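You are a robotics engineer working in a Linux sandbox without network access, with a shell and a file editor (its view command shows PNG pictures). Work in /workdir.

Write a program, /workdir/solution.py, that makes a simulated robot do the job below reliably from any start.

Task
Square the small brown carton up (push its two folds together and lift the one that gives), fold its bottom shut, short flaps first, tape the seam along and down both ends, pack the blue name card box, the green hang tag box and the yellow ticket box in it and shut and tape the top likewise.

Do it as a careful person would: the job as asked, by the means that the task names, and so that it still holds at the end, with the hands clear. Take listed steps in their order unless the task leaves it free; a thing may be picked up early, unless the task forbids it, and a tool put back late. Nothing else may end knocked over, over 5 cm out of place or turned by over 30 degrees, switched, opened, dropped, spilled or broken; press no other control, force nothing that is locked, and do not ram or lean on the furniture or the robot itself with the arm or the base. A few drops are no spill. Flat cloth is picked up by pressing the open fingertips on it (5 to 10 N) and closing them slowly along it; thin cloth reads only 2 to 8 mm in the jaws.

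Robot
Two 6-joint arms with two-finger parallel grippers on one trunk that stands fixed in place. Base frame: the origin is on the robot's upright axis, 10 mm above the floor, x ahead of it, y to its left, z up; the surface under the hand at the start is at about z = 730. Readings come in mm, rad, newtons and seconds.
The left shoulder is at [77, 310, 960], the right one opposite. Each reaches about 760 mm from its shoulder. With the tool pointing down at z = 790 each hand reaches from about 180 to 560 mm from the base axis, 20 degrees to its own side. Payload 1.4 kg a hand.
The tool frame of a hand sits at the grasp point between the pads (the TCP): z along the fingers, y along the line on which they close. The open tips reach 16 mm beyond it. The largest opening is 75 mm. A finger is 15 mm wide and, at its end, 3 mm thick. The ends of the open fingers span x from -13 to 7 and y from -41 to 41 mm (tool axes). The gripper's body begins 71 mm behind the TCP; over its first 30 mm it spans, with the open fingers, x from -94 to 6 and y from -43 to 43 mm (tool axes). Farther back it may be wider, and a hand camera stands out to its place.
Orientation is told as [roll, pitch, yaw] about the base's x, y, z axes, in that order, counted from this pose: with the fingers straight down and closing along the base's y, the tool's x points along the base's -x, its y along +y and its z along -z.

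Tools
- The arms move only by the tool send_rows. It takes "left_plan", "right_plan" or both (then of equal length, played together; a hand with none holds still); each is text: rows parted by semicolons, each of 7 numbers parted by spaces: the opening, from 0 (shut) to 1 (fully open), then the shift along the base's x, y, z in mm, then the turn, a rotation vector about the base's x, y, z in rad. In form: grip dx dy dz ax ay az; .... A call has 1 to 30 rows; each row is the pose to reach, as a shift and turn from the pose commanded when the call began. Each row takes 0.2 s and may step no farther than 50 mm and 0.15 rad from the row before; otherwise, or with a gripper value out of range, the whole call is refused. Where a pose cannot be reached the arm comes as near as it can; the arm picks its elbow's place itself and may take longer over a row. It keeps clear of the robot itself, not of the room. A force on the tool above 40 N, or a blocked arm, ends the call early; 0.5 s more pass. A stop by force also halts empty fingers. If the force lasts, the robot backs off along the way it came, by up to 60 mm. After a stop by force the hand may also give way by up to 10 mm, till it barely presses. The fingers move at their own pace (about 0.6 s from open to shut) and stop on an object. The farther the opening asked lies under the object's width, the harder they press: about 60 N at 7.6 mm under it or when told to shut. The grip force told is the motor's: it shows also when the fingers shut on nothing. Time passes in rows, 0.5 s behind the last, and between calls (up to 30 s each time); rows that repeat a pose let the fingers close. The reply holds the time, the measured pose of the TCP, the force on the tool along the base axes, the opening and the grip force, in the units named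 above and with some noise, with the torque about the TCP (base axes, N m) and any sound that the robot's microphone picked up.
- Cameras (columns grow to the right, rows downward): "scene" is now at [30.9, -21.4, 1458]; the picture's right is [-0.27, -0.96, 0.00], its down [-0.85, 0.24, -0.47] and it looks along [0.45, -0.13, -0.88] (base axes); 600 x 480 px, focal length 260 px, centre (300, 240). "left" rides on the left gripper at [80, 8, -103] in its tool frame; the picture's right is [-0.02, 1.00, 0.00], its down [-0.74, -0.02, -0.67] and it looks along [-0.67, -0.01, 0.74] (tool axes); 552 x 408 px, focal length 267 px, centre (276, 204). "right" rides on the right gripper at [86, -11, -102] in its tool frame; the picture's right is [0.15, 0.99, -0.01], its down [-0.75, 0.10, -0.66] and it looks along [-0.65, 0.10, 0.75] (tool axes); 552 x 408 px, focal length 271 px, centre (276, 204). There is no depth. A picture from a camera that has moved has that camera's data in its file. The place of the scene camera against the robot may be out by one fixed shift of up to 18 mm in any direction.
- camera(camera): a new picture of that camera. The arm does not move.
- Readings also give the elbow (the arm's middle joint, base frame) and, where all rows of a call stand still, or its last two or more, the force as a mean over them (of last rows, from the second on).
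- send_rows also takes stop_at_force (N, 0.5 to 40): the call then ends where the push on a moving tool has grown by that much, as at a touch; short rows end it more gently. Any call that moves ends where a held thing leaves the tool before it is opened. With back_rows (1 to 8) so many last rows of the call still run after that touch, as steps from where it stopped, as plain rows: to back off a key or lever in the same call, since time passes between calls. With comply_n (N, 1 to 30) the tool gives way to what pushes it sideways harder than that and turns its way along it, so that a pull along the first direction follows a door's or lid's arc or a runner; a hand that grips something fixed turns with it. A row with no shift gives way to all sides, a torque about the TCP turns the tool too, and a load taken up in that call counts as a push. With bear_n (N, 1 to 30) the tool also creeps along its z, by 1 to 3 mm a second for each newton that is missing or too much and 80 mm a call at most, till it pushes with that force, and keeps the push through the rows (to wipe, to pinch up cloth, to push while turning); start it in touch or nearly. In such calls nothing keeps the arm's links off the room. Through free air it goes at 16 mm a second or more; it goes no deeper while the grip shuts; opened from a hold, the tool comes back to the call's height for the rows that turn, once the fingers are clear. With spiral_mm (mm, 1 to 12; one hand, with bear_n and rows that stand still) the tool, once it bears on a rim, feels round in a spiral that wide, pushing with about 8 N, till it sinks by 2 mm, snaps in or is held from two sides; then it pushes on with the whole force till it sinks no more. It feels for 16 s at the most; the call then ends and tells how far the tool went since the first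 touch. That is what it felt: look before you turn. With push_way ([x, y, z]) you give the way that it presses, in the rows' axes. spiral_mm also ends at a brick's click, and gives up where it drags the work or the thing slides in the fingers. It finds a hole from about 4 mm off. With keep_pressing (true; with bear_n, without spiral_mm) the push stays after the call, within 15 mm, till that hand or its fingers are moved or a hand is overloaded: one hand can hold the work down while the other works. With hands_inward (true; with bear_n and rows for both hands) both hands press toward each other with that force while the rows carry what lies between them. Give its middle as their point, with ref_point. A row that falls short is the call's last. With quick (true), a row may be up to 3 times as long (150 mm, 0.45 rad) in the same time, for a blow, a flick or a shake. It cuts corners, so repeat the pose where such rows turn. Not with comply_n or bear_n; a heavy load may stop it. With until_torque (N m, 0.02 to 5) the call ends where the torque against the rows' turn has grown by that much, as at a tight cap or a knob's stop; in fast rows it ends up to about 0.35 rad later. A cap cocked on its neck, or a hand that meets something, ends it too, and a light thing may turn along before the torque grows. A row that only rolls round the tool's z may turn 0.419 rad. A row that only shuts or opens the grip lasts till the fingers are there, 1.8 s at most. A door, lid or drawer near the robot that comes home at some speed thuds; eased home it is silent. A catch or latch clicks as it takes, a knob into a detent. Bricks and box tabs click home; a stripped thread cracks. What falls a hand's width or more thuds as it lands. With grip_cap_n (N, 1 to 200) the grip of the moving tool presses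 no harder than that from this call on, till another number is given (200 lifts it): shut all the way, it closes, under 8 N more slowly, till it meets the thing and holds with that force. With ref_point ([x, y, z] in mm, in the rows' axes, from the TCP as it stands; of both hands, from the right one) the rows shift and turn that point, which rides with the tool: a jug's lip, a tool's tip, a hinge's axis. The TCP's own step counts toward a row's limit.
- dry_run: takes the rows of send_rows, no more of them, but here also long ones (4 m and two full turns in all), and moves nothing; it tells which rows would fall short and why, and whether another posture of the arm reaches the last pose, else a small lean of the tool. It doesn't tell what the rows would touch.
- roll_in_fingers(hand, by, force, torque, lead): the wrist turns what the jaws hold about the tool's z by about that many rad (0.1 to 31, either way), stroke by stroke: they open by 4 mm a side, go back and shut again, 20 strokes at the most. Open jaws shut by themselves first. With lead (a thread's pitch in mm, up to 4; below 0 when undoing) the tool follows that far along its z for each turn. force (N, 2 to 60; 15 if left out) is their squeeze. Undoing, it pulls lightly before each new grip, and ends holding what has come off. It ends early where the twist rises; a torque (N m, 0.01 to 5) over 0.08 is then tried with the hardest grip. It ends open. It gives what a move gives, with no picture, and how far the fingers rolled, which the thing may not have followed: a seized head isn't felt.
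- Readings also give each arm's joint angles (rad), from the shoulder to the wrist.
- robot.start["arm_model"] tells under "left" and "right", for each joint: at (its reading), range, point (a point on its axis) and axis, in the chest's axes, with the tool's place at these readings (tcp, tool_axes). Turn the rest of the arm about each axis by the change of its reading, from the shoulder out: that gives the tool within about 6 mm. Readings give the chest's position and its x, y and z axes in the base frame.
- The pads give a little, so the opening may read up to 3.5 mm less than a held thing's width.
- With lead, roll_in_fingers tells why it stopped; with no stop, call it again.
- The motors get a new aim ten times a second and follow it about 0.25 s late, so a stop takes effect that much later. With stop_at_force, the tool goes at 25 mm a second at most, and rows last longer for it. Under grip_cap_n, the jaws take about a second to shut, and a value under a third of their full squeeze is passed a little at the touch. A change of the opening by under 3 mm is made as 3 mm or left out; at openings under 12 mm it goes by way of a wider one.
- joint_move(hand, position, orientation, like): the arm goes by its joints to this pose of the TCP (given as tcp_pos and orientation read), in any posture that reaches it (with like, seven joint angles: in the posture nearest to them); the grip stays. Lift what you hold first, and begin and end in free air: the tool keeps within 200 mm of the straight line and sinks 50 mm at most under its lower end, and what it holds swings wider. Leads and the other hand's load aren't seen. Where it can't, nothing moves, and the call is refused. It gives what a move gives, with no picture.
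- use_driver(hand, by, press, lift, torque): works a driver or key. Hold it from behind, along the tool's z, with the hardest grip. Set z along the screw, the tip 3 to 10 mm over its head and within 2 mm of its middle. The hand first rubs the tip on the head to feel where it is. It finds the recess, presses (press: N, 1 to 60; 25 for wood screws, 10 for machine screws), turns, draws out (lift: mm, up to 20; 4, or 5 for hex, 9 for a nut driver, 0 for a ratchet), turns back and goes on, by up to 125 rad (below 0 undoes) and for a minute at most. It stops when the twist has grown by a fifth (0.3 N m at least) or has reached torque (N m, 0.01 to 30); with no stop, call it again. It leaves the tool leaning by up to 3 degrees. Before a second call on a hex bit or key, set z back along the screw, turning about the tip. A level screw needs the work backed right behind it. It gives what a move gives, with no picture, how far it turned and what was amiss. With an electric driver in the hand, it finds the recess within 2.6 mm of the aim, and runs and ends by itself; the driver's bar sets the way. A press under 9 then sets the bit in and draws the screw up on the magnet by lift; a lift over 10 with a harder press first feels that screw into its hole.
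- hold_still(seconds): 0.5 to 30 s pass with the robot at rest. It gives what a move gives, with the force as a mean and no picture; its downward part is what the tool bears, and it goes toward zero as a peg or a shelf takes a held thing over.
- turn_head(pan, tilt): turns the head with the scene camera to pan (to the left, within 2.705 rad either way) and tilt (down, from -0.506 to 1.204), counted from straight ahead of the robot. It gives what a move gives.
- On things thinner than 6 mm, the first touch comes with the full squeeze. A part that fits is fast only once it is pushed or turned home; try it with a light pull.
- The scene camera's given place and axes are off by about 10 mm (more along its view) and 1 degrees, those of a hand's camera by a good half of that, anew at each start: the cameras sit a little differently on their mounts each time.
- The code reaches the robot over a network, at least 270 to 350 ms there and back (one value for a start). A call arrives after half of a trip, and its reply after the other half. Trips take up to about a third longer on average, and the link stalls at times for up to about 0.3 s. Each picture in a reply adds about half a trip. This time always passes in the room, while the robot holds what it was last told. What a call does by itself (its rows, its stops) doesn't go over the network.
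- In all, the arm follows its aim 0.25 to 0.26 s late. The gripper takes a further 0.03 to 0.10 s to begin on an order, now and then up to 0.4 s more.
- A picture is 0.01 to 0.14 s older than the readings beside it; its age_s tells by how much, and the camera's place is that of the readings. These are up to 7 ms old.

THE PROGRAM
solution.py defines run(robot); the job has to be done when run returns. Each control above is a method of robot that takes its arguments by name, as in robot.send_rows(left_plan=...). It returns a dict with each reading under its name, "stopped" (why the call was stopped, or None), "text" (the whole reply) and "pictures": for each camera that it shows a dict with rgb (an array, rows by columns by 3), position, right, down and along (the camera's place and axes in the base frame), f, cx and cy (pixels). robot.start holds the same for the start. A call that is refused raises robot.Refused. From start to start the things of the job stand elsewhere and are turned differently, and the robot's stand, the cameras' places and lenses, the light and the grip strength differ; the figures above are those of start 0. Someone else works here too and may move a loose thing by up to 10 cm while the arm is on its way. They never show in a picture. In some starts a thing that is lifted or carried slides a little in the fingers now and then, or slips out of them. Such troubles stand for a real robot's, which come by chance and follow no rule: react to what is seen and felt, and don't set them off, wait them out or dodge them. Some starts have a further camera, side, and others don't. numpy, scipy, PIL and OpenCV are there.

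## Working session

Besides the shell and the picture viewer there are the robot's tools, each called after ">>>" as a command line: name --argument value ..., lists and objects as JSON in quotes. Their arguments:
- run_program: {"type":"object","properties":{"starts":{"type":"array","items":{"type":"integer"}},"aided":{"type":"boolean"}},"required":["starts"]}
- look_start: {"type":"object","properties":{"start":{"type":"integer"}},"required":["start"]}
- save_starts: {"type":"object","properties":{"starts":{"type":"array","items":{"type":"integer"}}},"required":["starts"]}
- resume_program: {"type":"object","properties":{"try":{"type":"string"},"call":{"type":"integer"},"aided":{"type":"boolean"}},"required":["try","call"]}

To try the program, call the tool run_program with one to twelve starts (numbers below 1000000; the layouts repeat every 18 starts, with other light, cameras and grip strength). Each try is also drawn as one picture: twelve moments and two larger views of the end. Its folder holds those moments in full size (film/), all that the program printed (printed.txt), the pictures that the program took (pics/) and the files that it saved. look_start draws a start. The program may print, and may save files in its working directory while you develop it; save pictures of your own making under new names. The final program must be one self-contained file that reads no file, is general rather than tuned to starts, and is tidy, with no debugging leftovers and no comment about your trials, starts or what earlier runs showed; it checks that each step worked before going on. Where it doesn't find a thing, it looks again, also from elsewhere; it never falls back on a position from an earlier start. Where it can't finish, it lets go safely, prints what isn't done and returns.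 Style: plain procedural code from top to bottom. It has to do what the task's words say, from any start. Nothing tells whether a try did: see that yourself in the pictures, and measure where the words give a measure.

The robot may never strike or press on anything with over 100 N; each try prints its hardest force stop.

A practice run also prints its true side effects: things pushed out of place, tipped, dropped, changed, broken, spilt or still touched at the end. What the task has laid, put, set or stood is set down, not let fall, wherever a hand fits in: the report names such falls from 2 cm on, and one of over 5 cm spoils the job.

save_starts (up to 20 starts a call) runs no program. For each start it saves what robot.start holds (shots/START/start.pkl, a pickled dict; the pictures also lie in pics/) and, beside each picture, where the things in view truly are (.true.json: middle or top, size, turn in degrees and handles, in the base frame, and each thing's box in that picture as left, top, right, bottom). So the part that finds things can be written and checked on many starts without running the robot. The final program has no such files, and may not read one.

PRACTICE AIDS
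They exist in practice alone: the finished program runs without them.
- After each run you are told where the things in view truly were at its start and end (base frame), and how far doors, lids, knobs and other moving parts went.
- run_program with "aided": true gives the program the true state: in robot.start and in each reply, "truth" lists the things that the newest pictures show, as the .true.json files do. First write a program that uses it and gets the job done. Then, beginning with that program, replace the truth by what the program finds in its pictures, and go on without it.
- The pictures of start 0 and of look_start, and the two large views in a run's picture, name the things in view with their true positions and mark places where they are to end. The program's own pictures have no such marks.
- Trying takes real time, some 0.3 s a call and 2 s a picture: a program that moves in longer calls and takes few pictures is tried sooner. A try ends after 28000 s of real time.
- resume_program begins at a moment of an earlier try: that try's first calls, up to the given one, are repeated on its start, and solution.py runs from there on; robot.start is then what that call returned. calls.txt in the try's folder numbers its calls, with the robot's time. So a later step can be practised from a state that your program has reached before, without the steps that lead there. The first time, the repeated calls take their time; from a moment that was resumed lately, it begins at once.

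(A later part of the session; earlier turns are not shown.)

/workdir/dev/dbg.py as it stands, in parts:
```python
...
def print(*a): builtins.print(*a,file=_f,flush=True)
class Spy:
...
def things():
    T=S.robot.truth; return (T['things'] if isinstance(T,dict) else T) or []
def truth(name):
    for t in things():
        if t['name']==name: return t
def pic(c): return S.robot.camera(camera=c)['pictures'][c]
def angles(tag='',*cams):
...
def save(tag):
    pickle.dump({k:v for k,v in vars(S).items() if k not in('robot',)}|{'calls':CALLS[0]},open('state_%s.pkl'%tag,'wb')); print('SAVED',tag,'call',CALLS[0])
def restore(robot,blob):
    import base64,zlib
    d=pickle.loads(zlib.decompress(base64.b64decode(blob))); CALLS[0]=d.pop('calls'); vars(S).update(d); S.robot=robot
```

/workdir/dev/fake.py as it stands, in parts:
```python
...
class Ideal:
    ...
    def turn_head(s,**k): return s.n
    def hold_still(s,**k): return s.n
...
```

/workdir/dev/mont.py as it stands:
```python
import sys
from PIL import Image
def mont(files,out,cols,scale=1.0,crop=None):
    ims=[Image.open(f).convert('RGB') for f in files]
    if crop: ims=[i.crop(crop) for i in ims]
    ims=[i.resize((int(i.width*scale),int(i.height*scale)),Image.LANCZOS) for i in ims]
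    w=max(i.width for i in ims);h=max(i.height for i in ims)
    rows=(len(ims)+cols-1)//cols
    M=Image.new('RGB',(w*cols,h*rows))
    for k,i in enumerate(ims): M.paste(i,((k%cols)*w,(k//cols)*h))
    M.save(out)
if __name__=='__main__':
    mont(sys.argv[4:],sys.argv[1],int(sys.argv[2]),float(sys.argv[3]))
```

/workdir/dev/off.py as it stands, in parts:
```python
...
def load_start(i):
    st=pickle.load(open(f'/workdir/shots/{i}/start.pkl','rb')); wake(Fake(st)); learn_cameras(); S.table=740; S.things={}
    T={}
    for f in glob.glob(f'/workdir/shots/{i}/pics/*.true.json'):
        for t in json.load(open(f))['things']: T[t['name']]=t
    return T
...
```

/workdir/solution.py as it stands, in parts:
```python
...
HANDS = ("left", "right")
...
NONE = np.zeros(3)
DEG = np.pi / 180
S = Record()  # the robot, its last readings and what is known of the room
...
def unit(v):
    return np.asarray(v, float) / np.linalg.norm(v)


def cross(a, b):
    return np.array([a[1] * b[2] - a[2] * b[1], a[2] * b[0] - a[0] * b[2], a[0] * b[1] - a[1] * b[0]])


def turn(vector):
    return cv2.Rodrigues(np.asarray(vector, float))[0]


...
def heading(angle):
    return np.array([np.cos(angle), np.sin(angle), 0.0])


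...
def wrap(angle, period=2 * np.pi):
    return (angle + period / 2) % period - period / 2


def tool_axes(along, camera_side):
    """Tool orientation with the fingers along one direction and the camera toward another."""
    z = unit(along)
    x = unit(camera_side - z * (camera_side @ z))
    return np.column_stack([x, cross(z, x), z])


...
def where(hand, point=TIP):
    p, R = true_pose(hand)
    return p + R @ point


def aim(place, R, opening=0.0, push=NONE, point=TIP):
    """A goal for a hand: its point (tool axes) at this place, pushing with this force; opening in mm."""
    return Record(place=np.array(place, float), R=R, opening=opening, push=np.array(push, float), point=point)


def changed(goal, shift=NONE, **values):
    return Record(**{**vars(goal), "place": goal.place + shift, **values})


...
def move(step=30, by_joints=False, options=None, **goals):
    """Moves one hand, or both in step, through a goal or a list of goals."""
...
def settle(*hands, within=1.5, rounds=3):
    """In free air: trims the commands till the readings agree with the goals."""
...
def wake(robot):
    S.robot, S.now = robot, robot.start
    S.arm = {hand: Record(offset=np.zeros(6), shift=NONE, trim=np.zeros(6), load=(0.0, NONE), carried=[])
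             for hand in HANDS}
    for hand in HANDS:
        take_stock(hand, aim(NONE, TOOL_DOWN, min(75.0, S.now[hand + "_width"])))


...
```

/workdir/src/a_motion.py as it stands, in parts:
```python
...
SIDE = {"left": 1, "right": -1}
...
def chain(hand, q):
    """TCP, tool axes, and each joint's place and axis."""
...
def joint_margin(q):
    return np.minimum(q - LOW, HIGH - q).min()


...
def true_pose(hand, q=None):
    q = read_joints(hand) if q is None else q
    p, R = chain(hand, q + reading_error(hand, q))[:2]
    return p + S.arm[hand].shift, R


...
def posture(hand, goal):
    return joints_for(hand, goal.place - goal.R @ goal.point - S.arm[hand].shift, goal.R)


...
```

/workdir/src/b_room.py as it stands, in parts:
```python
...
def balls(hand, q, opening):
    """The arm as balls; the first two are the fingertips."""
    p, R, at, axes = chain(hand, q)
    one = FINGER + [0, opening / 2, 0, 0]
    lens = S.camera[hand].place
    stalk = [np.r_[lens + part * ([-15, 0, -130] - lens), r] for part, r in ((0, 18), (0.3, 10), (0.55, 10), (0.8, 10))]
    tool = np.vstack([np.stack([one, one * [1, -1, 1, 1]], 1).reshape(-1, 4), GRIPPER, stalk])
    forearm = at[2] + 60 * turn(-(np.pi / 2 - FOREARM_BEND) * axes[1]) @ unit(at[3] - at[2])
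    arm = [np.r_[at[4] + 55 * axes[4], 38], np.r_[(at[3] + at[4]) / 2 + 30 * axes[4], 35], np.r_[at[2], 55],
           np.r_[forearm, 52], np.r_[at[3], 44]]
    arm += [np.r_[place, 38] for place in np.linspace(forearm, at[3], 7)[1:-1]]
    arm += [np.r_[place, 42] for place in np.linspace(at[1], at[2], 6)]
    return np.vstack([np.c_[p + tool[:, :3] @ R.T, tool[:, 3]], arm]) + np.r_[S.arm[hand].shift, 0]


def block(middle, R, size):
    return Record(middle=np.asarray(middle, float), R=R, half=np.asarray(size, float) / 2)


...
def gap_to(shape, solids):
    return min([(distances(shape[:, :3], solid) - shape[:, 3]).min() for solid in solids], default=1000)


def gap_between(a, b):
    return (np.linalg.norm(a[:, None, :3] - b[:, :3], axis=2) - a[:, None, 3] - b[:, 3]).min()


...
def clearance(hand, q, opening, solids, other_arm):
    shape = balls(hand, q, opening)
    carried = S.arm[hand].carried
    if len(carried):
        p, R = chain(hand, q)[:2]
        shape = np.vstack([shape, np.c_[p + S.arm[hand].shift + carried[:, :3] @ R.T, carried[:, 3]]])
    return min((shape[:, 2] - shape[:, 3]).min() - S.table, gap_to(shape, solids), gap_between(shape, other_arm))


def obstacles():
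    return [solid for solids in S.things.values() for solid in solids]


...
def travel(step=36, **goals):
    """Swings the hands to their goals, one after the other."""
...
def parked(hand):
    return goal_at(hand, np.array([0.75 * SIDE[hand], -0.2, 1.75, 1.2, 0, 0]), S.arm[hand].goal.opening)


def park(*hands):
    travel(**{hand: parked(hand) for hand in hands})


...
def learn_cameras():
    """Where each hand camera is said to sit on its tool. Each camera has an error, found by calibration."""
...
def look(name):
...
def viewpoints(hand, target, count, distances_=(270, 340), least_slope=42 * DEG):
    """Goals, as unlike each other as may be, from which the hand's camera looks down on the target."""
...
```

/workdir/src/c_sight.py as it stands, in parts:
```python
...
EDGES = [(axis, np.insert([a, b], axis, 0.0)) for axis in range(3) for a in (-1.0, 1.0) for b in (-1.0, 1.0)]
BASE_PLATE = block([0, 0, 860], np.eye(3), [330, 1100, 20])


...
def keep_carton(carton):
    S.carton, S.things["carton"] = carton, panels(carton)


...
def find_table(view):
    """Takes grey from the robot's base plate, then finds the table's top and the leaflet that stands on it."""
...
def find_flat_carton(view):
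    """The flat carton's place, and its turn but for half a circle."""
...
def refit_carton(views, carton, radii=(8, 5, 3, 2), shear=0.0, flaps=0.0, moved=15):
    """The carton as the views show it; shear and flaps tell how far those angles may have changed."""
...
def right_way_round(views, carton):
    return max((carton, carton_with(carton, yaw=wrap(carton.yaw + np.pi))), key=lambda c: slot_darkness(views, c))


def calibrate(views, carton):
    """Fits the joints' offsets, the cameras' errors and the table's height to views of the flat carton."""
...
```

View /workdir/dev/m1.png

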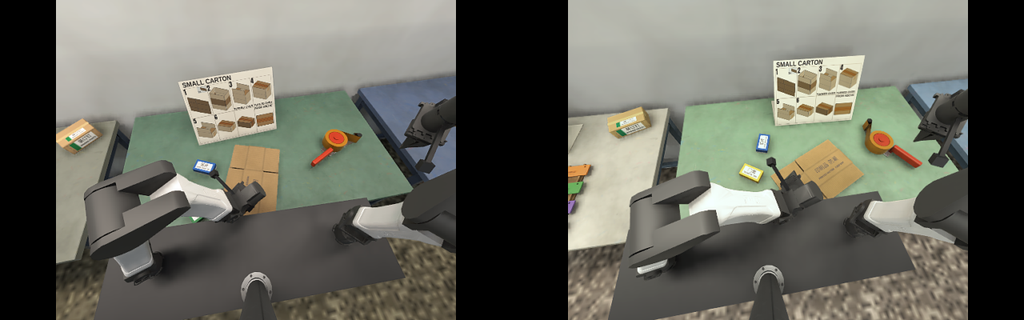

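```bash
cd /workdir && python3 - <<'E'
import re
s=open('src/c_sight.py').read()
s=s.replace('BASE_PLATE = block([0, 0, 860], np.eye(3), [330, 1100, 20])\n','')
open('src/c_sight.py','w').write(s)
s=open('src/b_room.py').read()
s=s.replace('''def obstacles():
    return [solid for solids in S.things.values() for solid in solids]
''','''def obstacles(*but):
    trunk = [block([0, 0, 856], np.eye(3), [340, 1000, 24]), block([0, 0, 1180], np.eye(3), [110, 110, 660])]
    return trunk + [solid for name, solids in S.things.items() if name not in but for solid in solids]
''')
open('src/b_room.py','w').write(s)
E
cat > src/d_survey.py <<'E'

# ---------------------------------------------------------------- the first look round

def survey():
    """Finds the table and the flat carton, and calibrates arms and cameras on the carton."""
    learn_cameras()
    S.table = 740.0
    S.things = {"leaflet": [block([720, -200, 870], np.eye(3), [200, 900, 270])]}
    for hand in HANDS:
        S.arm[hand].goal.opening = 0
    park(*HANDS)
    S.now = S.robot.turn_head(pan=-0.15, tilt=1.05)
    views = [look("scene")]
    find_table(views[0])
    carton = right_way_round(views, refit_carton(views, find_flat_carton(views[0]))[0])
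    keep_carton(carton)
    for hand in HANDS:
        for goal in viewpoints(hand, carton.place + S.table * Z, 7):
            travel(**{hand: goal})
            views.append(look(hand))
        park(hand)
    calibrate(views, carton)
E
cat > dev/b.sh <<'E'
#!/bin/bash
# usage: b.sh eN [state.pkl]  -> solution.py (experiment build)
cd /workdir
cat src/[a-y]_*.py dev/dbg.py > solution.py
if [ -n "$2" ]; then python3 -c "
import zlib,base64,pickle
b=open('$2','rb').read(); print('BLOB=',base64.b64encode(zlib.compress(b)))
import sys; sys.stderr.write('resume at call %d\n'%pickle.loads(b)['calls'])" >> solution.py; fi
cat dev/$1.py >> solution.py
python3 -m py_compile solution.py && rm -rf __pycache__
E
chmod +x dev/b.sh
cat > dev/e8.py <<'E'
def lean(s,t,u): return tool_axes(s*u*np.sin(t*DEG)-Z*np.cos(t*DEG),-cross(Z,u))
def run(robot):
    robot=Spy(robot); wake(robot); VERB[0]=0; survey(); VERB[0]=1; print('table',S.table)
    for t in things():
        if 'box' in t['name']: S.things[t['name']]=[block(t['centre'],turn(t['yaw']*DEG*Z),t['size'])]
    def press(c,u,h,f): return dict(left=aim(c-100*u+(S.table+h)*Z,lean(1,15,u),push=-f*Z),right=aim(c+100*u+(S.table+h)*Z,lean(-1,15,u),push=-f*Z))
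    c=S.carton.place; u=heading(S.carton.yaw)
    travel(**press(c,u,60,0)); settle(*HANDS); move(step=10,**press(c,u,8,0)); move(**press(c,u,8,5)); angles('pressed','scene')
    c=np.array([440,-190,0]); u=-Y
    move(step=6,**press(c,u,8,5)); angles('dragged'); move(step=10,**press(c,u,50,0)); park(*HANDS)
    v=look('scene'); k=find_flat_carton(v); k.yaw=-90*DEG+wrap(k.yaw+90*DEG,np.pi); k,sh=refit_carton([v],k); keep_carton(k); print(k.place,k.yaw/DEG,sh); angles('seen'); save('flat')
    c=k.place+S.table*Z; u=heading(k.yaw)
    w=24; LP=np.array([-3,-w/2,16]); TP=np.array([-3,3,16])
    L=aim(c-195*u+40*Z,lean(1,38,u),point=TP); R=aim(c+195*u+40*Z,lean(-1,38,u),w,point=LP)
    travel(left=L,right=R); settle(*HANDS)
    move(step=5,left=changed(L,-42*Z),right=changed(R,-40*Z))
    move(step=5,left=changed(L,-42*Z,push=-4*Z),right=changed(R,-40*Z,push=-3*Z))
    zl,zr=where('left',TP)[2],where('right',LP)[2]; print('table',zl,zr-1.85)
    lw=lambda: truth('small brown carton left wall')['now']
    A=where('left',TP)
    for hz in (6.5,8.5,4.5):
        R=aim(c+195*u+(zr-S.table+hz)*Z,lean(-1,38,u),w,point=LP)
        move(step=6,left=aim(A,L.R,push=-8*Z,point=TP),right=R); settle('right',within=1)
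        R=changed(R,u*((A-R.place)@u+365-6))
        move(step=3,right=R)
        A,B=where('left',TP),where('right',LP); print('heights',A[2]-zl,B[2]-zr,np.linalg.norm(A-B))
        for f,up in ((8,0),(16,6),(24,10),(28,14)):
            move(step=6,left=aim(A,L.R,push=f*u-8*Z,point=TP),right=aim(B+up*Z,R.R,w,-f*u+Z,LP)); angles(str((hz,f,up))); print('D',np.linalg.norm(where('left',TP)-where('right',LP)))
            if lw()>5: break
        if lw()>4: break
    pic('scene')
    if lw()<=4: return
    H=B-141*u-5*Z
    def st(d,f,down=0):
        T=H+141*(u*np.cos(d*DEG)+Z*np.sin(d*DEG)); n=unit(T-A)
        return aim(A,lean(1,np.interp(d,[40,90],[38,55]),u),push=f*n*[1,1,0]-8*Z,point=TP),aim(T,lean(-1,np.interp(d,[0,45,90,130],[38,50,42,36]),u),w,-f*n-down*Z,LP)
    for d,f,dn in ((12,22,0),(25,15,0),(40,10,0),(55,7,0),(70,5,1),(85,4,2),(98,3,6)):
        l,r=st(d,f,dn); move(step=5,left=l,right=r); angles(str(d)); print('D',np.linalg.norm(where('left',TP)-where('right',LP)))
    pic('scene'); pic('right')
    move(step=10,left=[changed(l,push=NONE),changed(l,-20*u+20*Z,push=NONE),changed(l,-120*u+130*Z,push=NONE)])
    for d in (110,120,130): move(step=5,right=st(d,1,6)[1]); angles(str(d))
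    pic('scene')
    for d,dn in ((115,3),(100,1),(90,0)): move(step=5,right=st(d,0,dn)[1]); angles(str(d))
    move(step=10,right=changed(S.arm['right'].goal,40*u+30*Z)); angles('free','scene'); robot.hold_still(seconds=10); angles('later'); save('sq')
E
dev/b.sh e8
```

```text
(no output)
```

>>> run_program --starts '[0,4]' --aided true

```text
start 0: the program crashed; ended at 86 s after 36 calls; force stops 0; side effects: none; picture: runs/018_start0/film.png
truly, at the start (base frame, mm): blue name card box middle [371.0, 41.0, 749.0], turned -133.0 degrees; small brown carton inside top [364.0, -168.0, 804.0], turned -114.0 degrees; green hang tag box middle [456.0, 264.0, 749.0], turned -3.0 degrees; yellow ticket box middle [503.0, 59.0, 749.0], turned 29.0 degrees; small brown carton left bottom flap middle [345.0, -116.0, 738.0], turned to 0.0 degrees (shut 90.0, open 0.0); small brown carton front bottom flap middle [326.0, -151.0, 732.0], turned to 0.0 degrees (shut 90.0, open 0.0); small brown carton left wall middle [416.0, -147.0, 738.0], turned to 2.0 degrees (shut 90.0, open 0.0); small brown carton back bottom flap middle [270.0, -280.0, 741.0], turned to 0.0 degrees (shut 90.0, open 0.0); small brown carton left top flap middle [487.0, -178.0, 738.0], turned to 0.0 degrees (shut 90.0, open 0.0); small brown carton back wall middle [345.0, -312.0, 741.0], turned to 178.0 degrees (shut 90.0, open 0.0); small brown carton front top flap middle [475.0, -216.0, 732.0], turned to 0.0 degrees (shut 90.0, open 0.0); small brown carton back top flap middle [419.0, -345.0, 741.0], turned to 0.0 degrees (shut 90.0, open 0.0); leaflet middle [718.0, -192.0, 863.0], turned -102.0 degrees
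truly, at the end (base frame, mm): small brown carton middle [400.0, -184.0, 732.0], turned -114.0 degrees; blue name card box middle [371.0, 41.0, 749.0], turned -133.0 degrees; small brown carton inside top [364.0, -168.0, 804.0], turned -114.0 degrees; green hang tag box middle [456.0, 264.0, 749.0], turned -3.0 degrees; yellow ticket box middle [503.0, 59.0, 749.0], turned 29.0 degrees; small brown carton back wall middle [345.0, -312.0, 741.0], turned to 178.0 degrees (shut 90.0, open 0.0); small brown carton back bottom flap middle [270.0, -280.0, 741.0], turned to 0.0 degrees (shut 90.0, open 0.0); small brown carton back top flap middle [419.0, -345.0, 741.0], turned to 0.0 degrees (shut 90.0, open 0.0); red tape gun middle [551.0, -559.0, 759.0], turned -6.0 degrees
truly, parts that move: small brown carton left bottom flap turns from 90 (shut) to 0 (open) degrees: 0 at the start, 0 to 0 on the way, 0 at the end; small brown carton front bottom flap turns from 90 (shut) to 0 (open) degrees: 0 at the start, 0 to 0 on the way, 0 at the end; small brown carton left wall turns from 90 (shut) to 0 (open) degrees: 2 at the start, 2 to 2 on the way, 2 at the end; small brown carton back bottom flap turns from 90 (shut) to 0 (open) degrees: 0 at the start, 0 to 0 on the way, 0 at the end; small brown carton left top flap turns from 90 (shut) to 0 (open) degrees: 0 at the start, 0 to 0 on the way, 0 at the end; small brown carton back wall turns from 90 (shut) to 0 (open) degrees: 178 at the start, 178 to 178 on the way, 178 at the end; small brown carton front top flap turns from 90 (shut) to 0 (open) degrees: 0 at the start, 0 to 0 on the way, 0 at the end; small brown carton back top flap turns from 90 (shut) to 0 (open) degrees: 0 at the start, 0 to 0 on the way, 0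 at the end
Traceback (most recent call last):
  File "solution.py", line 824, in run
    travel(**press(c,u,60,0)); settle(*HANDS); move(step=10,**press(c,u,8,0)); move(**press(c,u,8,5)); angles('pressed','scene')
    ~~~~~~^^^^^^^^^^^^^^^^^^^
  File "solution.py", line 380, in travel
    if move(step, by_joints=True, **{hand: route(hand, goal)}):
       ~~~~^^^^^^^^^^^^^^^^^^^^^^^^^^^^^^^^^^^^^^^^^^^^^^^^^^^
  File "solution.py", line 251, in move
    return play(paths, **(options or {}))
  File "solution.py", line 804, in play
    ok=_play(paths,**o)
  File "solution.py", line 199, in play
    S.now = S.robot.send_rows(**plans, **options)
            ~~~~~~~~~~~~~~~~~^^^^^^^^^^^^^^^^^^^^
  File "solution.py", line 785, in f
    o=getattr(s.r,n)(**k); CALLS[0]+=1; s.truth=o.get('truth',s.truth); return o
Refused: row 1 steps farther than a row can; nothing moved

start 4: the program crashed; ended at 54 s after 23 calls; force stops 0; side effects: none; picture: runs/018_start4/film.png
truly, at the start (base frame, mm): small brown carton middle [332.0, -135.0, 739.0], turned -93.0 degrees; blue name card box middle [216.0, 116.0, 753.0], turned -56.0 degrees; small brown carton inside top [293.0, -133.0, 810.0], turned -93.0 degrees; green hang tag box middle [467.0, 128.0, 753.0], turned -155.0 degrees; yellow ticket box middle [349.0, 198.0, 753.0], turned 151.0 degrees; small brown carton left wall middle [334.0, -95.0, 745.0], turned to 2.0 degrees (shut 90.0, open 0.0); small brown carton left bottom flap middle [257.0, -91.0, 745.0], turned to 0.0 degrees (shut 90.0, open 0.0); small brown carton front bottom flap middle [251.0, -131.0, 739.0], turned to 0.0 degrees (shut 90.0, open 0.0); small brown carton left top flap middle [412.0, -100.0, 745.0], turned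 to 0.0 degrees (shut 90.0, open 0.0); small brown carton front top flap middle [413.0, -140.0, 739.0], turned to 0.0 degrees (shut 90.0, open 0.0); small brown carton back wall middle [324.0, -275.0, 747.0], turned to 178.0 degrees (shut 90.0, open 0.0); small brown carton back bottom flap middle [243.0, -270.0, 747.0], turned to 0.0 degrees (shut 90.0, open 0.0); small brown carton back top flap middle [405.0, -280.0, 747.0], turned to 0.0 degrees (shut 90.0, open 0.0); leaflet middle [698.0, -227.0, 870.0], turned -92.0 degrees
truly, at the end (base frame, mm): small brown carton middle [332.0, -135.0, 739.0], turned -93.0 degrees; blue name card box middle [216.0, 116.0, 753.0], turned -56.0 degrees; small brown carton inside top [293.0, -133.0, 810.0], turned -93.0 degrees; green hang tag box middle [467.0, 128.0, 753.0], turned -155.0 degrees; yellow ticket box middle [349.0, 198.0, 753.0], turned 151.0 degrees; small brown carton back bottom flap middle [243.0, -270.0, 747.0], turned to 0.0 degrees (shut 90.0, open 0.0); small brown carton right bottom flap middle [244.0, -311.0, 741.0], turned to -0.0 degrees (shut 90.0, open 0.0); small brown carton back wall middle [324.0, -275.0, 747.0], turned to 178.0 degrees (shut 90.0, open 0.0); small brown carton right wall middle [322.0, -315.0, 741.0], turned to 2.0 degrees (shut 90.0, open 0.0); small brown carton back top flap middle [405.0, -280.0, 747.0], turned to 0.0 degrees (shut 90.0, open 0.0); small brown carton front bottom flap middle [251.0, -131.0, 739.0], turned to 0.0 degrees (shut 90.0, open 0.0); small brown carton left bottom flap middle [257.0, -91.0, 745.0], turned to 0.0 degrees (shut 90.0, open 0.0); red tape gun middle [333.0, -542.0, 766.0], turned 7.0 degrees; small brown carton left wall middle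 [334.0, -95.0, 745.0], turned to 2.0 degrees (shut 90.0, open 0.0); small brown carton front top flap middle [413.0, -140.0, 739.0], turned to 0.0 degrees (shut 90.0, open 0.0); small brown carton left top flap middle [412.0, -100.0, 745.0], turned to 0.0 degrees (shut 90.0, open 0.0)
truly, parts that move: small brown carton left wall turns from 90 (shut) to 0 (open) degrees: 2 at the start, 2 to 2 on the way, 2 at the end; small brown carton left bottom flap turns from 90 (shut) to 0 (open) degrees: 0 at the start, 0 to 0 on the way, 0 at the end; small brown carton front bottom flap turns from 90 (shut) to 0 (open) degrees: 0 at the start, 0 to 0 on the way, 0 at the end; small brown carton left top flap turns from 90 (shut) to 0 (open) degrees: 0 at the start, 0 to 0 on the way, 0 at the end; small brown carton front top flap turns from 90 (shut) to 0 (open) degrees: 0 at the start, 0 to 0 on the way, 0 at the end; small brown carton back wall turns from 90 (shut) to 0 (open) degrees: 178 at the start, 178 to 178 on the way, 178 at the end; small brown carton back bottom flap turns from 90 (shut) to 0 (open) degrees: 0 at the start, 0 to 0 on the way, 0 at the end; small brown carton back top flap turns from 90 (shut) to 0 (open) degrees: 0 at the start, 0 to 0 on the way, 0 at the end
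Traceback (most recent call last):
  File "solution.py", line 819, in run
    robot=Spy(robot); wake(robot); VERB[0]=0; survey(); VERB[0]=1; print('table',S.table)
                                              ~~~~~~^^
  File "solution.py", line 771, in survey
    travel(**{hand: goal})
    ~~~~~~^^^^^^^^^^^^^^^^
  File "solution.py", line 383, in travel
    raise Failed(f"the {hand} arm is held up on its way")
<run_path>.Failed: the right arm is held up on its way
```

```bash
cd /workdir && cut -c1-300 runs/018_start4/out.txt; python3 - <<'E'
import json,glob
f=sorted(glob.glob('/workdir/runs/018_start4/pics/*right.json'))
print(f[-1])
E
python3 dev/mont.py dev/m1.png 2 0.8 runs/018_start4/film/1[01]*.png
```

```text
NOTE 21 None ["right hand out of reach, approached as far as the arm can: row 29 (row 29: the arm would meet the robot's body; short by 11.0 mm and 0.122 rad)"]
NOTE 22 None ["right hand out of reach, approached as far as the arm can: row 1 (row 1: the arm would meet the robot's body; short by 9.0 mm and 0.087 rad)"]
NOTE 23 None ["right hand out of reach, approached as far as the arm can: row 1 (row 1: the arm would meet the robot's body; short by 8.0 mm and 0.087 rad)"]
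/workdir/runs/018_start4/pics/000_right.json
```

View /workdir/dev/m1.png

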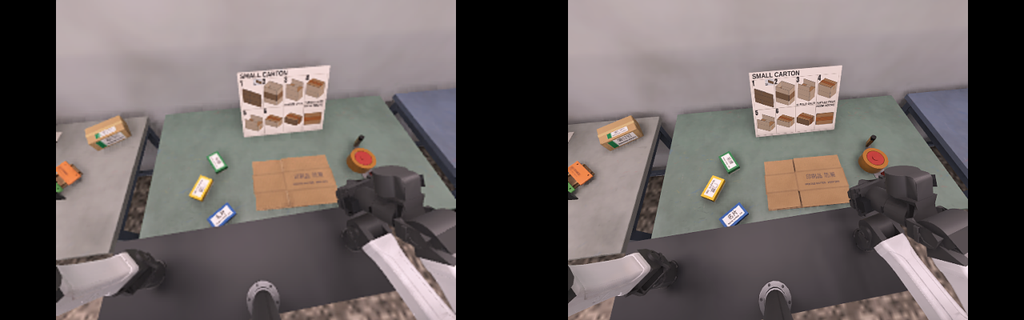

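```bash
cd /workdir && python3 - <<'E'
s=open('src/b_room.py').read()
s=s.replace('''    return np.vstack([np.c_[p + tool''','''    arm += [np.r_[at[0], 58], np.r_[at[0] - 60 * Z, 55]]
    return np.vstack([np.c_[p + tool''')
s=s.replace('''    """The arm as balls; the first two are the fingertips."""''','''    """The arm as balls, from the two fingertips back to the shoulder."""''')
s=s.replace('''    shape = balls(hand, q, opening)
    carried = S.arm[hand].carried
    if len(carried):
        p, R = chain(hand, q)[:2]
        shape = np.vstack([shape, np.c_[p + S.arm[hand].shift + carried[:, :3] @ R.T, carried[:, 3]]])
    return min((shape[:, 2] - shape[:, 3]).min() - S.table, gap_to(shape, solids), gap_between(shape, other_arm))
''','''    shape = balls(hand, q, opening)
    carried = S.arm[hand].carried
    if len(carried):
        p, R = chain(hand, q)[:2]
        shape = np.vstack([np.c_[p + S.arm[hand].shift + carried[:, :3] @ R.T, carried[:, 3]], shape])
    return min((shape[:, 2] - shape[:, 3]).min() - S.table, gap_to(shape[:-8], solids), gap_between(shape, other_arm),
               gap_between(shape[:-16], shape[-8:]))
''')
open('src/b_room.py','w').write(s)
s=open('src/d_survey.py').read()
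s+='''    for hand in HANDS:
        S.arm[hand].goal = aim(where(hand), true_pose(hand)[1])
'''
open('src/d_survey.py','w').write(s)
s=open('dev/dbg.py').read()
s+='''def run(robot):
    import traceback
    robot=Spy(robot)
    try:
        if 'BLOB' in globals(): restore(robot,BLOB)
        else: wake(robot)
        main(robot)
    except Exception: print(''.join(traceback.format_exc().splitlines(True)[-9:]))
'''
open('dev/dbg.py','w').write(s)
s=open('dev/e8.py').read()
s=s.replace('def run(robot):\n    robot=Spy(robot); wake(robot); ','def main(robot):\n    ')
open('dev/e8.py','w').write(s)
E
cat > /tmp/t.py <<'E'
exec(open('/workdir/dev/off.py').read())
T=load_start(4); S.table=740; S.things={}
for h in HANDS: S.arm[h].goal=parked(h)
for h in HANDS:
  for g in viewpoints(h,np.array([330,-205,740.]),7):
    q=posture(h,g); sh=balls(h,q,0); print(h,(q/DEG).round(),gap_between(sh[:-16],sh[-8:]).round(),gap_to(sh[:-8],obstacles()).round())
E
python3 /tmp/t.py; dev/b.sh e8
```

```text
left [ -62.   14.  114.   17.    0. -100.] 217.0 79.0
left [-39.  19. 131. -12. -37. -82.] 194.0 94.0
left [-35.  60.  66.  44. -50. -65.] 195.0 176.0
left [-45.  38.  96.  19. -29. -59.] 223.0 86.0
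left [-62.  34.  74.  53.   0. -25.] 204.0 70.0
left [-52.  44.  73.  47. -23. 111.] 209.0 102.0
left [-62.  14. 115.  16.  -0. 100.] 215.0 83.0
right [  -9.    5.  111.   69.   20. -105.] 162.0 165.0
right [ 26. -23. 150.  33.  -2. -94.] 94.0 65.0
right [ 54.  44.  89.  80. -27. -61.] 181.0 73.0
right [ 20.   4. 122.  49.  -0.   1.] 82.0 101.0
right [-36. -24. 149.  53.  40.  39.] 46.0 67.0
right [-14.  46.  86.  80.  27.  62.] 176.0 199.0
right [ 47.   7. 109.  69. -20. 105.] 167.0 104.0
```

>>> run_program --starts '[4]' --aided true

```text
start 4: the program ran to its end; ended at 191 s after 82 calls; force stops 0; side effects: none; picture: runs/019_start4/film.png
truly, at the start (base frame, mm): small brown carton middle [332.0, -135.0, 739.0], turned -93.0 degrees; blue name card box middle [216.0, 116.0, 753.0], turned -56.0 degrees; small brown carton inside top [293.0, -133.0, 810.0], turned -93.0 degrees; green hang tag box middle [467.0, 128.0, 753.0], turned -155.0 degrees; yellow ticket box middle [349.0, 198.0, 753.0], turned 151.0 degrees; small brown carton left wall middle [334.0, -95.0, 745.0], turned to 2.0 degrees (shut 90.0, open 0.0); small brown carton left bottom flap middle [257.0, -91.0, 745.0], turned to 0.0 degrees (shut 90.0, open 0.0); small brown carton front bottom flap middle [251.0, -131.0, 739.0], turned to 0.0 degrees (shut 90.0, open 0.0); small brown carton left top flap middle [412.0, -100.0, 745.0], turned to 0.0 degrees (shut 90.0, open 0.0); small brown carton front top flap middle [413.0, -140.0, 739.0], turned to 0.0 degrees (shut 90.0, open 0.0); small brown carton back wall middle [324.0, -275.0, 747.0], turned to 178.0 degrees (shut 90.0, open 0.0); small brown carton back bottom flap middle [243.0, -270.0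, 747.0], turned to 0.0 degrees (shut 90.0, open 0.0); small brown carton back top flap middle [405.0, -280.0, 747.0], turned to 0.0 degrees (shut 90.0, open 0.0); leaflet middle [698.0, -227.0, 870.0], turned -92.0 degrees
truly, at the end (base frame, mm): small brown carton middle [428.0, -126.0, 739.0], turned -88.0 degrees; blue name card box middle [216.0, 116.0, 753.0], turned -56.0 degrees; small brown carton inside top [388.0, -127.0, 810.0], turned -88.0 degrees; green hang tag box middle [467.0, 142.0, 753.0], turned -159.0 degrees; yellow ticket box middle [349.0, 198.0, 753.0], turned 151.0 degrees; small brown carton right wall middle [432.0, -243.0, 810.0], turned to 85.7 degrees (shut 90.0, open 0.0); small brown carton back wall middle [428.0, -136.0, 882.0], turned to 94.3 degrees (shut 90.0, open 0.0); small brown carton right bottom flap middle [355.0, -246.0, 810.0], turned to -0.0 degrees (shut 90.0, open 0.0); small brown carton right top flap middle [510.0, -240.0, 810.0], turned to -0.0 degrees (shut 90.0, open 0.0); small brown carton back bottom flap middle [347.0, -139.0, 882.0], turned to 0.0 degrees (shut 90.0, open 0.0); small brown carton back top flap middle [509.0, -133.0, 882.0], turned to 0.0 degrees (shut 90.0, open 0.0); small brown carton left wall middle [424.0, -19.0, 811.0], turned to 85.7 degrees (shut 90.0, open 0.0); small brown carton left bottom flap middle [346.0, -22.0, 811.0], turned to 0.0 degrees (shut 90.0, open 0.0); small brown carton left top flap middle [501.0, -16.0, 811.0], turned to 0.0 degrees (shut 90.0, open 0.0); small brown carton front bottom flap middle [346.0, -129.0, 739.0], turned to 0.0 degrees (shut 90.0, open 0.0); small brown carton front top flap middle [509.0, -123.0, 739.0], turned to 0.0 degrees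 (shut 90.0, open 0.0)
truly, parts that move: small brown carton left wall turns from 90 (shut) to 0 (open) degrees: 2 at the start, 2 to 135 on the way, 85.7 at the end; small brown carton left bottom flap turns from 90 (shut) to 0 (open) degrees: 0 at the start, 0 to 0 on the way, 0 at the end; small brown carton front bottom flap turns from 90 (shut) to 0 (open) degrees: 0 at the start, 0 to 0 on the way, 0 at the end; small brown carton left top flap turns from 90 (shut) to 0 (open) degrees: 0 at the start, 0 to 0 on the way, 0 at the end; small brown carton front top flap turns from 90 (shut) to 0 (open) degrees: 0 at the start, 0 to 0 on the way, 0 at the end; small brown carton back wall turns from 90 (shut) to 0 (open) degrees: 178 at the start, 45 to 178 on the way, 94.3 at the end; small brown carton back bottom flap turns from 90 (shut) to 0 (open) degrees: 0 at the start, 0 to 0 on the way, 0 at the end; small brown carton back top flap turns from 90 (shut) to 0 (open) degrees: 0 at the start, 0 to 0 on the way, 0 at the end
```

```bash
cd /workdir && cut -c1-200 $(ls -d runs/* | tail -1)/out.txt
```

```text
table 738.1139640643358
   36 l [ 334. -112.  798.] err [-2.  -0.6 -0.3] F [-0.  1.  0.]
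   37 r [ 321. -311.  798.] err [-1.1 -2.3 -0.9] F [ 1. -1.  1.]
   38 l [ 334. -112.  798.] err [-1.3 -2.1 -0.2] F [ 2. -3.  0.]
   38 r [ 321. -311.  798.] err [ 0.2  1.1 -1.2] F [ 0. -1.  1.]
   39 l [ 334. -112.  798.] err [-1.6  0.9 -2.9] F [-2.  0.  0.]
   39 r [ 321. -311.  798.] err [-0.3  0.6 -1.2] F [ 1. -0. -0.]
   40 l [ 334. -112.  798.] err [ 1.9 -0.6  2.7] F [ 2. -3. -1.]
   41 l [ 334. -112.  746.] err [-0.8  1.8  4.2] F [-1.  3.  3.]
   41 r [ 321. -311.  746.] err [0.9 0.5 5. ] F [ 1. -1.  5.]
   42 l [ 334. -112.  746.] err [-1.2  2.6  2.1] F [2. 0. 8.]
   42 r [ 321. -311.  746.] err [ 1.  -0.   5.1] F [-0. -2. 12.]
## 43 pressed 94.8 R[ 333 -542  766] y7 t0 S[ 332 -135  739] y-93 t0 bbf=0 btf=0 bw=178 fbf=0 ftf=0 lbf=0 ltf=0 lw=2
   44 l [440. -90. 746.] err [-16.8   2.2   0.9] F [-5.  3.  5.]
   44 r [ 440. -290.  746.] err [-32.2  -1.1   5.9] F [-6. -1.  8.]
## 44 dragged 100.3 R[ 333 -542  766] y7 t0 S[ 414 -117  739] y-92 t0 bbf=0 btf=0 bw=178 fbf=0 ftf=0 lbf=0 ltf=0 lw=2
   45 l [440. -90. 788.] err [3.3 1.9 3.7] F [ 5. -4.  0.]
   45 r [ 440. -290.  788.] err [ 0.9  0.7 -0.8] F [-1. -1.  0.]
   46 l [ 272.  483. 1030.] err [-0.5 -0.4 -2.5] F [2. 0. 1.]
   47 r [ 234. -486. 1039.] err [ 0.7  1.4 -2. ] F [ 2. -0.  1.]
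[ 418.29 -192.21    0.  ] -87.88015234100538 0.6121212121212121
## 48 seen 111.8 R[ 333 -542  766] y7 t0 S[ 417 -116  739] y-88 t0 bbf=0 bw=178
SAVED flat call 48
   49 l [411.   3. 778.] err [-4.7  3.3 -4.1] F [-1.  1.  1.]
   50 r [ 426. -387.  778.] err [-0.6 -0.7 -1.5] F [-4.  3.  0.]
   51 l [411.   3. 778.] err [-0.3 -0.5  0.4] F [-1.  1. -0.]
   51 r [ 426. -387.  778.] err [ 0.9 -0.9  0.1] F [ 1. -1. -0.]
   52 l [411.   3. 736.] err [-1.4 -1.2  0.8] F [-1.  2.  3.]
   52 r [ 426. -387.  738.] err [-0.5  1.1  6.2] F [-1. -2.  6.]
   53 l [411.   3. 736.] err [-1.5 -0.8 -0.3] F [-0.  1.  5.]
   53 r [ 426. -387.  738.] err [0.7 0.5 5.5] F [ 1. -3.  6.]
table 735.8595839802091 741.7631464874465
   54 l [410.   2. 736.] err [-0.3  0.2 -0.9] F [2. 1. 9.]
   54 r [ 426. -387.  750.] err [-1.7  2.3 -2. ] F [ 3. -2. -1.]
   55 r [ 426. -387.  750.] err [-1.2  0.8 -0.1] F [-0.  0. -1.]
   56 r [ 426. -387.  750.] err [ 3.4 -0.7  2.7] F [0. 1. 0.]
   57 r [ 426. -387.  750.] err [ 3.4 -1.6  2.6] F [-2.  1.  0.]
   58 r [ 424. -357.  750.] err [ 1.4 -8.  -2.1] F [ 2. -2. -0.]
heights -0.8606947305991071 4.3619387803100835 367.44255533887826
   59 l [409.   2. 735.] err [-0.7 -2.7  1.1] F [-0. 10. 10.]
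   59 r [ 426. -365.  748.] err [0.  2.3 3. ] F [ 1. -7. -1.]
## 59 (6.5, 8, 0) 135.8 R[ 333 -542  766] y7 t0 S[ 416 -110  739] y-87 t0 bbf=0 btf=0 bw=178 fbf=0 ftf=0 lbf=0 ltf=0 lw=2
D 362.53686918588807
   60 l [409.   2. 735.] err [-0.9 -5.1  2.6] F [-0. 14.  8.]
   60 r [ 426. -365.  754.] err [0.9 4.6 5. ] F [  4. -16.  -2.]
## 60 (6.5, 16, 6) 137.6 R[ 333 -542  766] y7 t0 S[ 417 -110  741] y-87 t1 bbf=0 btf=0 bw=178 fbf=0 ftf=0 lbf=0 ltf=0 lw=2
D 358.3228779921049
   61 l [409.   2. 735.] err [-1.6 -8.6  3.4] F [-1. 22.  8.]
   61 r [ 426. -365.  758.] err [ 2.3  7.1 11.8] F [  4. -24.   1.]
## 61 (6.5, 24, 10) 139.2 R[ 333 -542  766] y7 t0 S[ 418 -111  739] y-87 t0 bbf=0 btf=0 bw=170 fbf=0 ftf=0 lbf=0 ltf=0 lw=10
D 353.13907645203284
   63 l [409.   2. 735.] err [-1.7 -7.6  3.2] F [ 0. 22.  7.]
   63 r [ 426. -362.  772.] err [ 6.2  4.1 -2. ] F [ -1. -18.   3.]
## 63 12 141.5 R[ 333 -542  766] y7 t0 S[ 419 -111  739] y-86 t0 bbf=0 btf=0 bw=170 fbf=0 ftf=0 lbf=0 ltf=0 lw=10 rbf=-0
D 354.3710023285502
   64 l [409.   2. 735.] err [-2.  -5.6  2.1] F [-0. 13.  8.]
   64 r [ 425. -352.  803.] err [15.9 -1.6 -8.7] F [  1. -13.   1.]
## 64 25 144.3 R[ 333 -542  766] y7 t0 S[ 422 -111  739] y-85 t0 bbf=0 btf=0 bw=161 fbf=0 ftf=0 lbf=0 ltf=0 lw=19 rbf=-0
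D 355.8386605887892
   65 l [409.   2. 735.] err [-3.3 -4.7  1.5] F [-0.  9.  8.]
LIMIT 65 right [ 2.21  0.97  0.73 -0.04  0.74  1.55]
   65 r [ 425. -332.  834.] err [22.6 -7.2 -9.5] F [-2. -7.  2.]
## 65 40 147.3 R[ 333 -542  766] y7 t0 S[ 424 -111  739] y-84 t0 bbf=0 btf=0 bw=147 fbf=0 ftf=0 lbf=0 ltf=0 lw=33 rbf=-0
D 350.04673335906176
   66 l [409.   2. 735.] err [-6.2 -3.5  0.7] F [-0.  5.  7.]
LIMIT 66 right [ 2.24  1.02  0.74 -0.04  0.72  1.56]
   66 r [ 424. -305.  858.] err [13.2  2.2  4.8] F [ 4. -7.  5.]
## 66 55 149.9 R[ 333 -542  766] y7 t0 S[ 428 -111  739] y-87 t0 bbf=0 btf=0 bw=124 fbf=0 ftf=0 lbf=0 ltf=0 lw=56 rbf=-0
D 328.70652794694786
   67 l [409.   2. 735.] err [-5.1 -2.9  0.2] F [-1.  4. 10.]
LIMIT 67 right [2.3  1.13 0.83 0.01 0.73 1.65]
   67 r [ 422. -272.  875.] err [7.1 4.1 4.3] F [ 3. -6.  5.]
## 67 70 152.5 R[ 333 -542  766] y7 t0 S[ 428 -112  739] y-88 t0 bbf=0 btf=0 bw=107 fbf=0 ftf=0 lbf=0 ltf=0 lw=73 rbf=-0
D 304.81868758937725
   68 l [409.   2. 735.] err [ 0.5 -4.8  0.8] F [-1.  0. 12.]
   68 r [ 421. -236.  883.] err [6.5 5.  1.9] F [ 4. -2.  3.]
## 68 85 155.2 R[ 333 -542  766] y7 t0 S[ 428 -116  740] y-89 t1 bbf=0 btf=0 bw=89 fbf=0 ftf=0 lbf=0 ltf=0 lw=91 rbf=-0
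D 273.5955754769452
   69 l [409.   2. 735.] err [ 0.4 -5.6  3.6] F [-1. -0. 13.]
   69 r [ 420. -204.  883.] err [ 7.4  5.7 -2.9] F [ 2. -0.  5.]
## 69 98 157.9 R[ 333 -542  766] y7 t0 S[ 428 -117  742] y-88 t2 bbf=0 btf=0 bw=74 fbf=0 ftf=0 lbf=0 ltf=0 lw=106 rbf=-0
D 241.29713179212152
   72 l [405. 122. 865.] err [ 1.4 -2.1  1.3] F [-1.  0. -1.]
   73 r [ 419. -176.  875.] err [ 8.5  1.8 -5.2] F [3. 0. 5.]
## 73 110 166.2 S[ 428 -119  739] y-88 t0 bbf=0 btf=0 bw=64 fbf=0 ftf=0 lbf=0 ltf=0 lw=116 rbf=-0 rtf=-0 rw=116
   74 r [ 418. -153.  865.] err [ 7.  -0.4 -5.5] F [3. 1. 4.]
## 74 120 168.3 S[ 428 -119  739] y-88 t0 bbf=0 btf=0 bw=55 fbf=0 ftf=0 lbf=0 ltf=0 lw=125 rbf=-0 rtf=-0 rw=125
   75 r [ 417. -133.  851.] err [ 3.7 -2.4 -6.8] F [ 0. -1.  6.]
## 75 130 170.3 S[ 428 -119  739] y-88 t0 bbf=0 btf=0 bw=45 fbf=0 ftf=0 lbf=0 ltf=0 lw=135 rbf=-0 rtf=-0 rw=135
   77 r [ 418. -164.  871.] err [ 2.3 -3.3 -7.4] F [-1.  0.  1.]
## 77 115 173.4 S[ 428 -126  739] y-88 t0 bbf=0 btf=0 bw=57 fbf=0 ftf=0 lbf=0 ltf=0 lw=123 rbf=-0 rtf=-0 rw=123
   78 r [ 420. -199.  882.] err [ 1.3 -0.  -2.6] F [-4.  1. -0.]
## 78 100 176.0 S[ 428 -126  739] y-88 t0 bbf=0 btf=0 bw=72 fbf=0 ftf=0 lbf=0 ltf=0 lw=108 rbf=-0 rtf=-0 rw=108
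   79 r [ 421. -224.  884.] err [1.2 1.1 1.1] F [1. 0. 1.]
## 79 90 178.0 S[ 428 -126  739] y-88 t0 bbf=0 btf=0 bw=82 fbf=0 ftf=0 lbf=0 ltf=0 lw=98 rbf=-0 rtf=-0 rw=98
   80 r [ 422. -264.  914.] err [ 1.9 -0.8 -2.3] F [ 1. -0.  1.]
## 81 free 180.0 S[ 428 -126  739] y-88 t0 bbf=0 btf=0 bw=94 fbf=0 ftf=0 lbf=0 ltf=0 lw=86 rbf=-0 rtf=-0 rw=86
## 82 later 180.0 S[ 428 -126  739] y-88 t0 bbf=0 btf=0 bw=94 fbf=0 ftf=0 lbf=0 ltf=0 lw=86 rbf=-0 rtf=-0 rw=86
SAVED sq call 82
```

```bash
cd /workdir
cat > /tmp/t.py <<'E'
exec(open('/workdir/dev/off.py').read())
T=load_start(4); S.table=740; S.things={}
u=-Y
for xw in (400,440,490):
 for yw in (-130,-60,0):
  best=[]
  for tau in (20,30,40,50):
   for p0 in (0,10,20,30,40):
    m=9;cl=999;low=999
    for h0,h1 in ((73,116),(116,73)):
     for ph in np.linspace(0,90,7):
      hh=(h0*np.cos(ph*DEG)+h1*np.sin(ph*DEG))
      d=turn((ph+p0)*DEG*Y)@X
      for h in HANDS:
        s=SIDE[h]; R=tool_axes(s*u*np.cos(tau*DEG)+d*np.sin(tau*DEG),-d)
        g=aim(np.array([xw,yw,740+hh])-s*113.5*u,R,70); q=posture(h,g); m=min(m,joint_margin(q)); sh=balls(h,q,70)
        cl=min(cl,gap_to(sh[:-8],obstacles())); low=min(low,(sh[:,2]-sh[:,3]).min()-740)
    best.append((round(m/DEG),tau,p0,round(cl),round(low)))
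  print(xw,yw,sorted(best)[::-1][:6])
E
python3 /tmp/t.py
```

```text
400 -130 [(-5, 50, 30, 38, 26), (-5, 50, 20, 22, 21), (-8, 40, 30, 52, 17), (-8, 40, 20, 43, 16), (-9, 40, 40, 68, 20), (-11, 50, 40, 62, 32)]
400 -60 [(7, 50, 30, 32, 26), (6, 40, 30, 48, 17), (6, 30, 30, 71, 8), (2, 30, 40, 82, 8), (0, 40, 40, 66, 20), (-2, 20, 40, 103, -3)]
400 0 [(18, 20, 40, 111, -3), (18, 20, 30, 101, -2), (14, 30, 40, 88, 8), (14, 30, 30, 73, 8), (10, 40, 30, 49, 17), (8, 40, 40, 70, 20)]
440 -130 [(-2, 50, 20, 59, 21), (-4, 40, 20, 81, 16), (-7, 40, 10, 76, 13), (-8, 50, 30, 74, 26), (-8, 40, 30, 91, 17), (-9, 50, 10, 47, 15)]
440 -60 [(5, 30, 30, 111, 8), (4, 30, 20, 104, 9), (3, 40, 30, 87, 17), (1, 40, 20, 77, 16), (1, 20, 30, 137, -2), (1, 20, 20, 133, 1)]
440 0 [(18, 30, 30, 113, 8), (18, 20, 30, 141, -2), (13, 40, 30, 88, 17), (13, 20, 20, 134, 1), (12, 20, 40, 151, -3), (8, 30, 20, 104, 9)]
490 -130 [(1, 50, 10, 95, 15), (-1, 40, 10, 124, 13), (-5, 30, 0, 150, 6), (-6, 30, 10, 152, 10), (-8, 50, 20, 106, 21), (-8, 40, 20, 130, 16)]
490 -60 [(6, 30, 20, 154, 9), (5, 40, 20, 126, 16), (4, 30, 10, 149, 10), (4, 20, 10, 180, 6), (3, 50, 20, 101, 21), (3, 20, 20, 175, 1)]
490 0 [(18, 30, 20, 154, 9), (18, 20, 20, 184, 1), (13, 40, 20, 126, 16), (12, 20, 30, 182, -2), (11, 20, 10, 180, 6), (9, 50, 20, 100, 21)]
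```

```bash
cd /workdir && cat > /tmp/t.py <<'E'
exec(open('/workdir/dev/off.py').read())
T=load_start(4); S.table=740; S.things={}
for xw in (400,440,490):
 for yw in (-180,-120,-60,0):
  out=[]
  for yaw in (0,-10,-20,-30):
   u=heading((yaw-90)*DEG); o=[]
   for h in HANDS:
    best=[]
    for tau in (20,30,40,50):
     for p0 in (0,10,20,30,40):
      m=9;cl=999;low=999
      for h0,h1 in ((73,116),(116,73)):
       for ph in np.linspace(0,90,4):
        hh=(h0*np.cos(ph*DEG)+h1*np.sin(ph*DEG))
        d=turn(-(ph+p0)*DEG*u)@cross(Z,u); off=25*turn(-(ph-(90 if h0>100 else 0))*DEG*u)@Z
        s=SIDE[h]; R=tool_axes(s*u*np.cos(tau*DEG)+d*np.sin(tau*DEG),-d)
        g=aim(np.array([xw,yw,740+hh])+off-s*113.5*u,R,60); q=posture(h,g); m=min(m,joint_margin(q)); sh=balls(h,q,60)
        cl=min(cl,gap_to(sh[:-8],obstacles())); low=min(low,(sh[:,2]-sh[:,3]).min()-740)
      best.append((round(m/DEG),tau,p0,round(low)))
    o.append(max(best))
   out.append((min(o)[0],yaw,o))
  print(xw,yw,max(out),out[0][2])
E
python3 /tmp/t.py
```

```text
400 -180 (15, -20, [(16, 20, 10, 32), (15, 30, 30, 37)]) [(-12, 50, 20, 51), (6, 40, 10, 43)]
400 -120 (14, -20, [(14, 20, 10, 32), (15, 20, 40, 25)]) [(-4, 50, 40, 61), (9, 50, 20, 51)]
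400 -60 (17, -10, [(17, 20, 20, 28), (17, 20, 40, 25)]) [(7, 50, 30, 56), (17, 30, 20, 39)]
400 0 (18, 0, [(18, 30, 30, 37), (18, 30, 30, 37)]) [(18, 30, 30, 37), (18, 30, 30, 37)]
440 -180 (5, -10, [(5, 50, 10, 45), (7, 50, 20, 51)]) [(-9, 50, 20, 51), (5, 50, 10, 45)]
440 -120 (14, -10, [(14, 30, 20, 39), (17, 30, 20, 39)]) [(-1, 50, 30, 56), (8, 30, 10, 40)]
440 -60 (14, -10, [(14, 20, 10, 32), (18, 20, 30, 25)]) [(9, 40, 30, 47), (11, 40, 20, 45)]
440 0 (18, 0, [(18, 20, 30, 25), (18, 20, 30, 25)]) [(18, 20, 30, 25), (18, 20, 30, 25)]
490 -180 (5, -10, [(5, 40, 0, 36), (7, 30, 10, 40)]) [(-6, 50, 10, 45), (-6, 40, 0, 36)]
490 -120 (11, -10, [(14, 20, 10, 32), (11, 30, 20, 39)]) [(2, 50, 20, 51), (3, 50, 10, 45)]
490 -60 (11, 0, [(12, 40, 20, 45), (11, 30, 10, 40)]) [(12, 40, 20, 45), (11, 30, 10, 40)]
490 0 (18, 0, [(18, 20, 20, 28), (18, 20, 20, 28)]) [(18, 20, 20, 28), (18, 20, 20, 28)]
```

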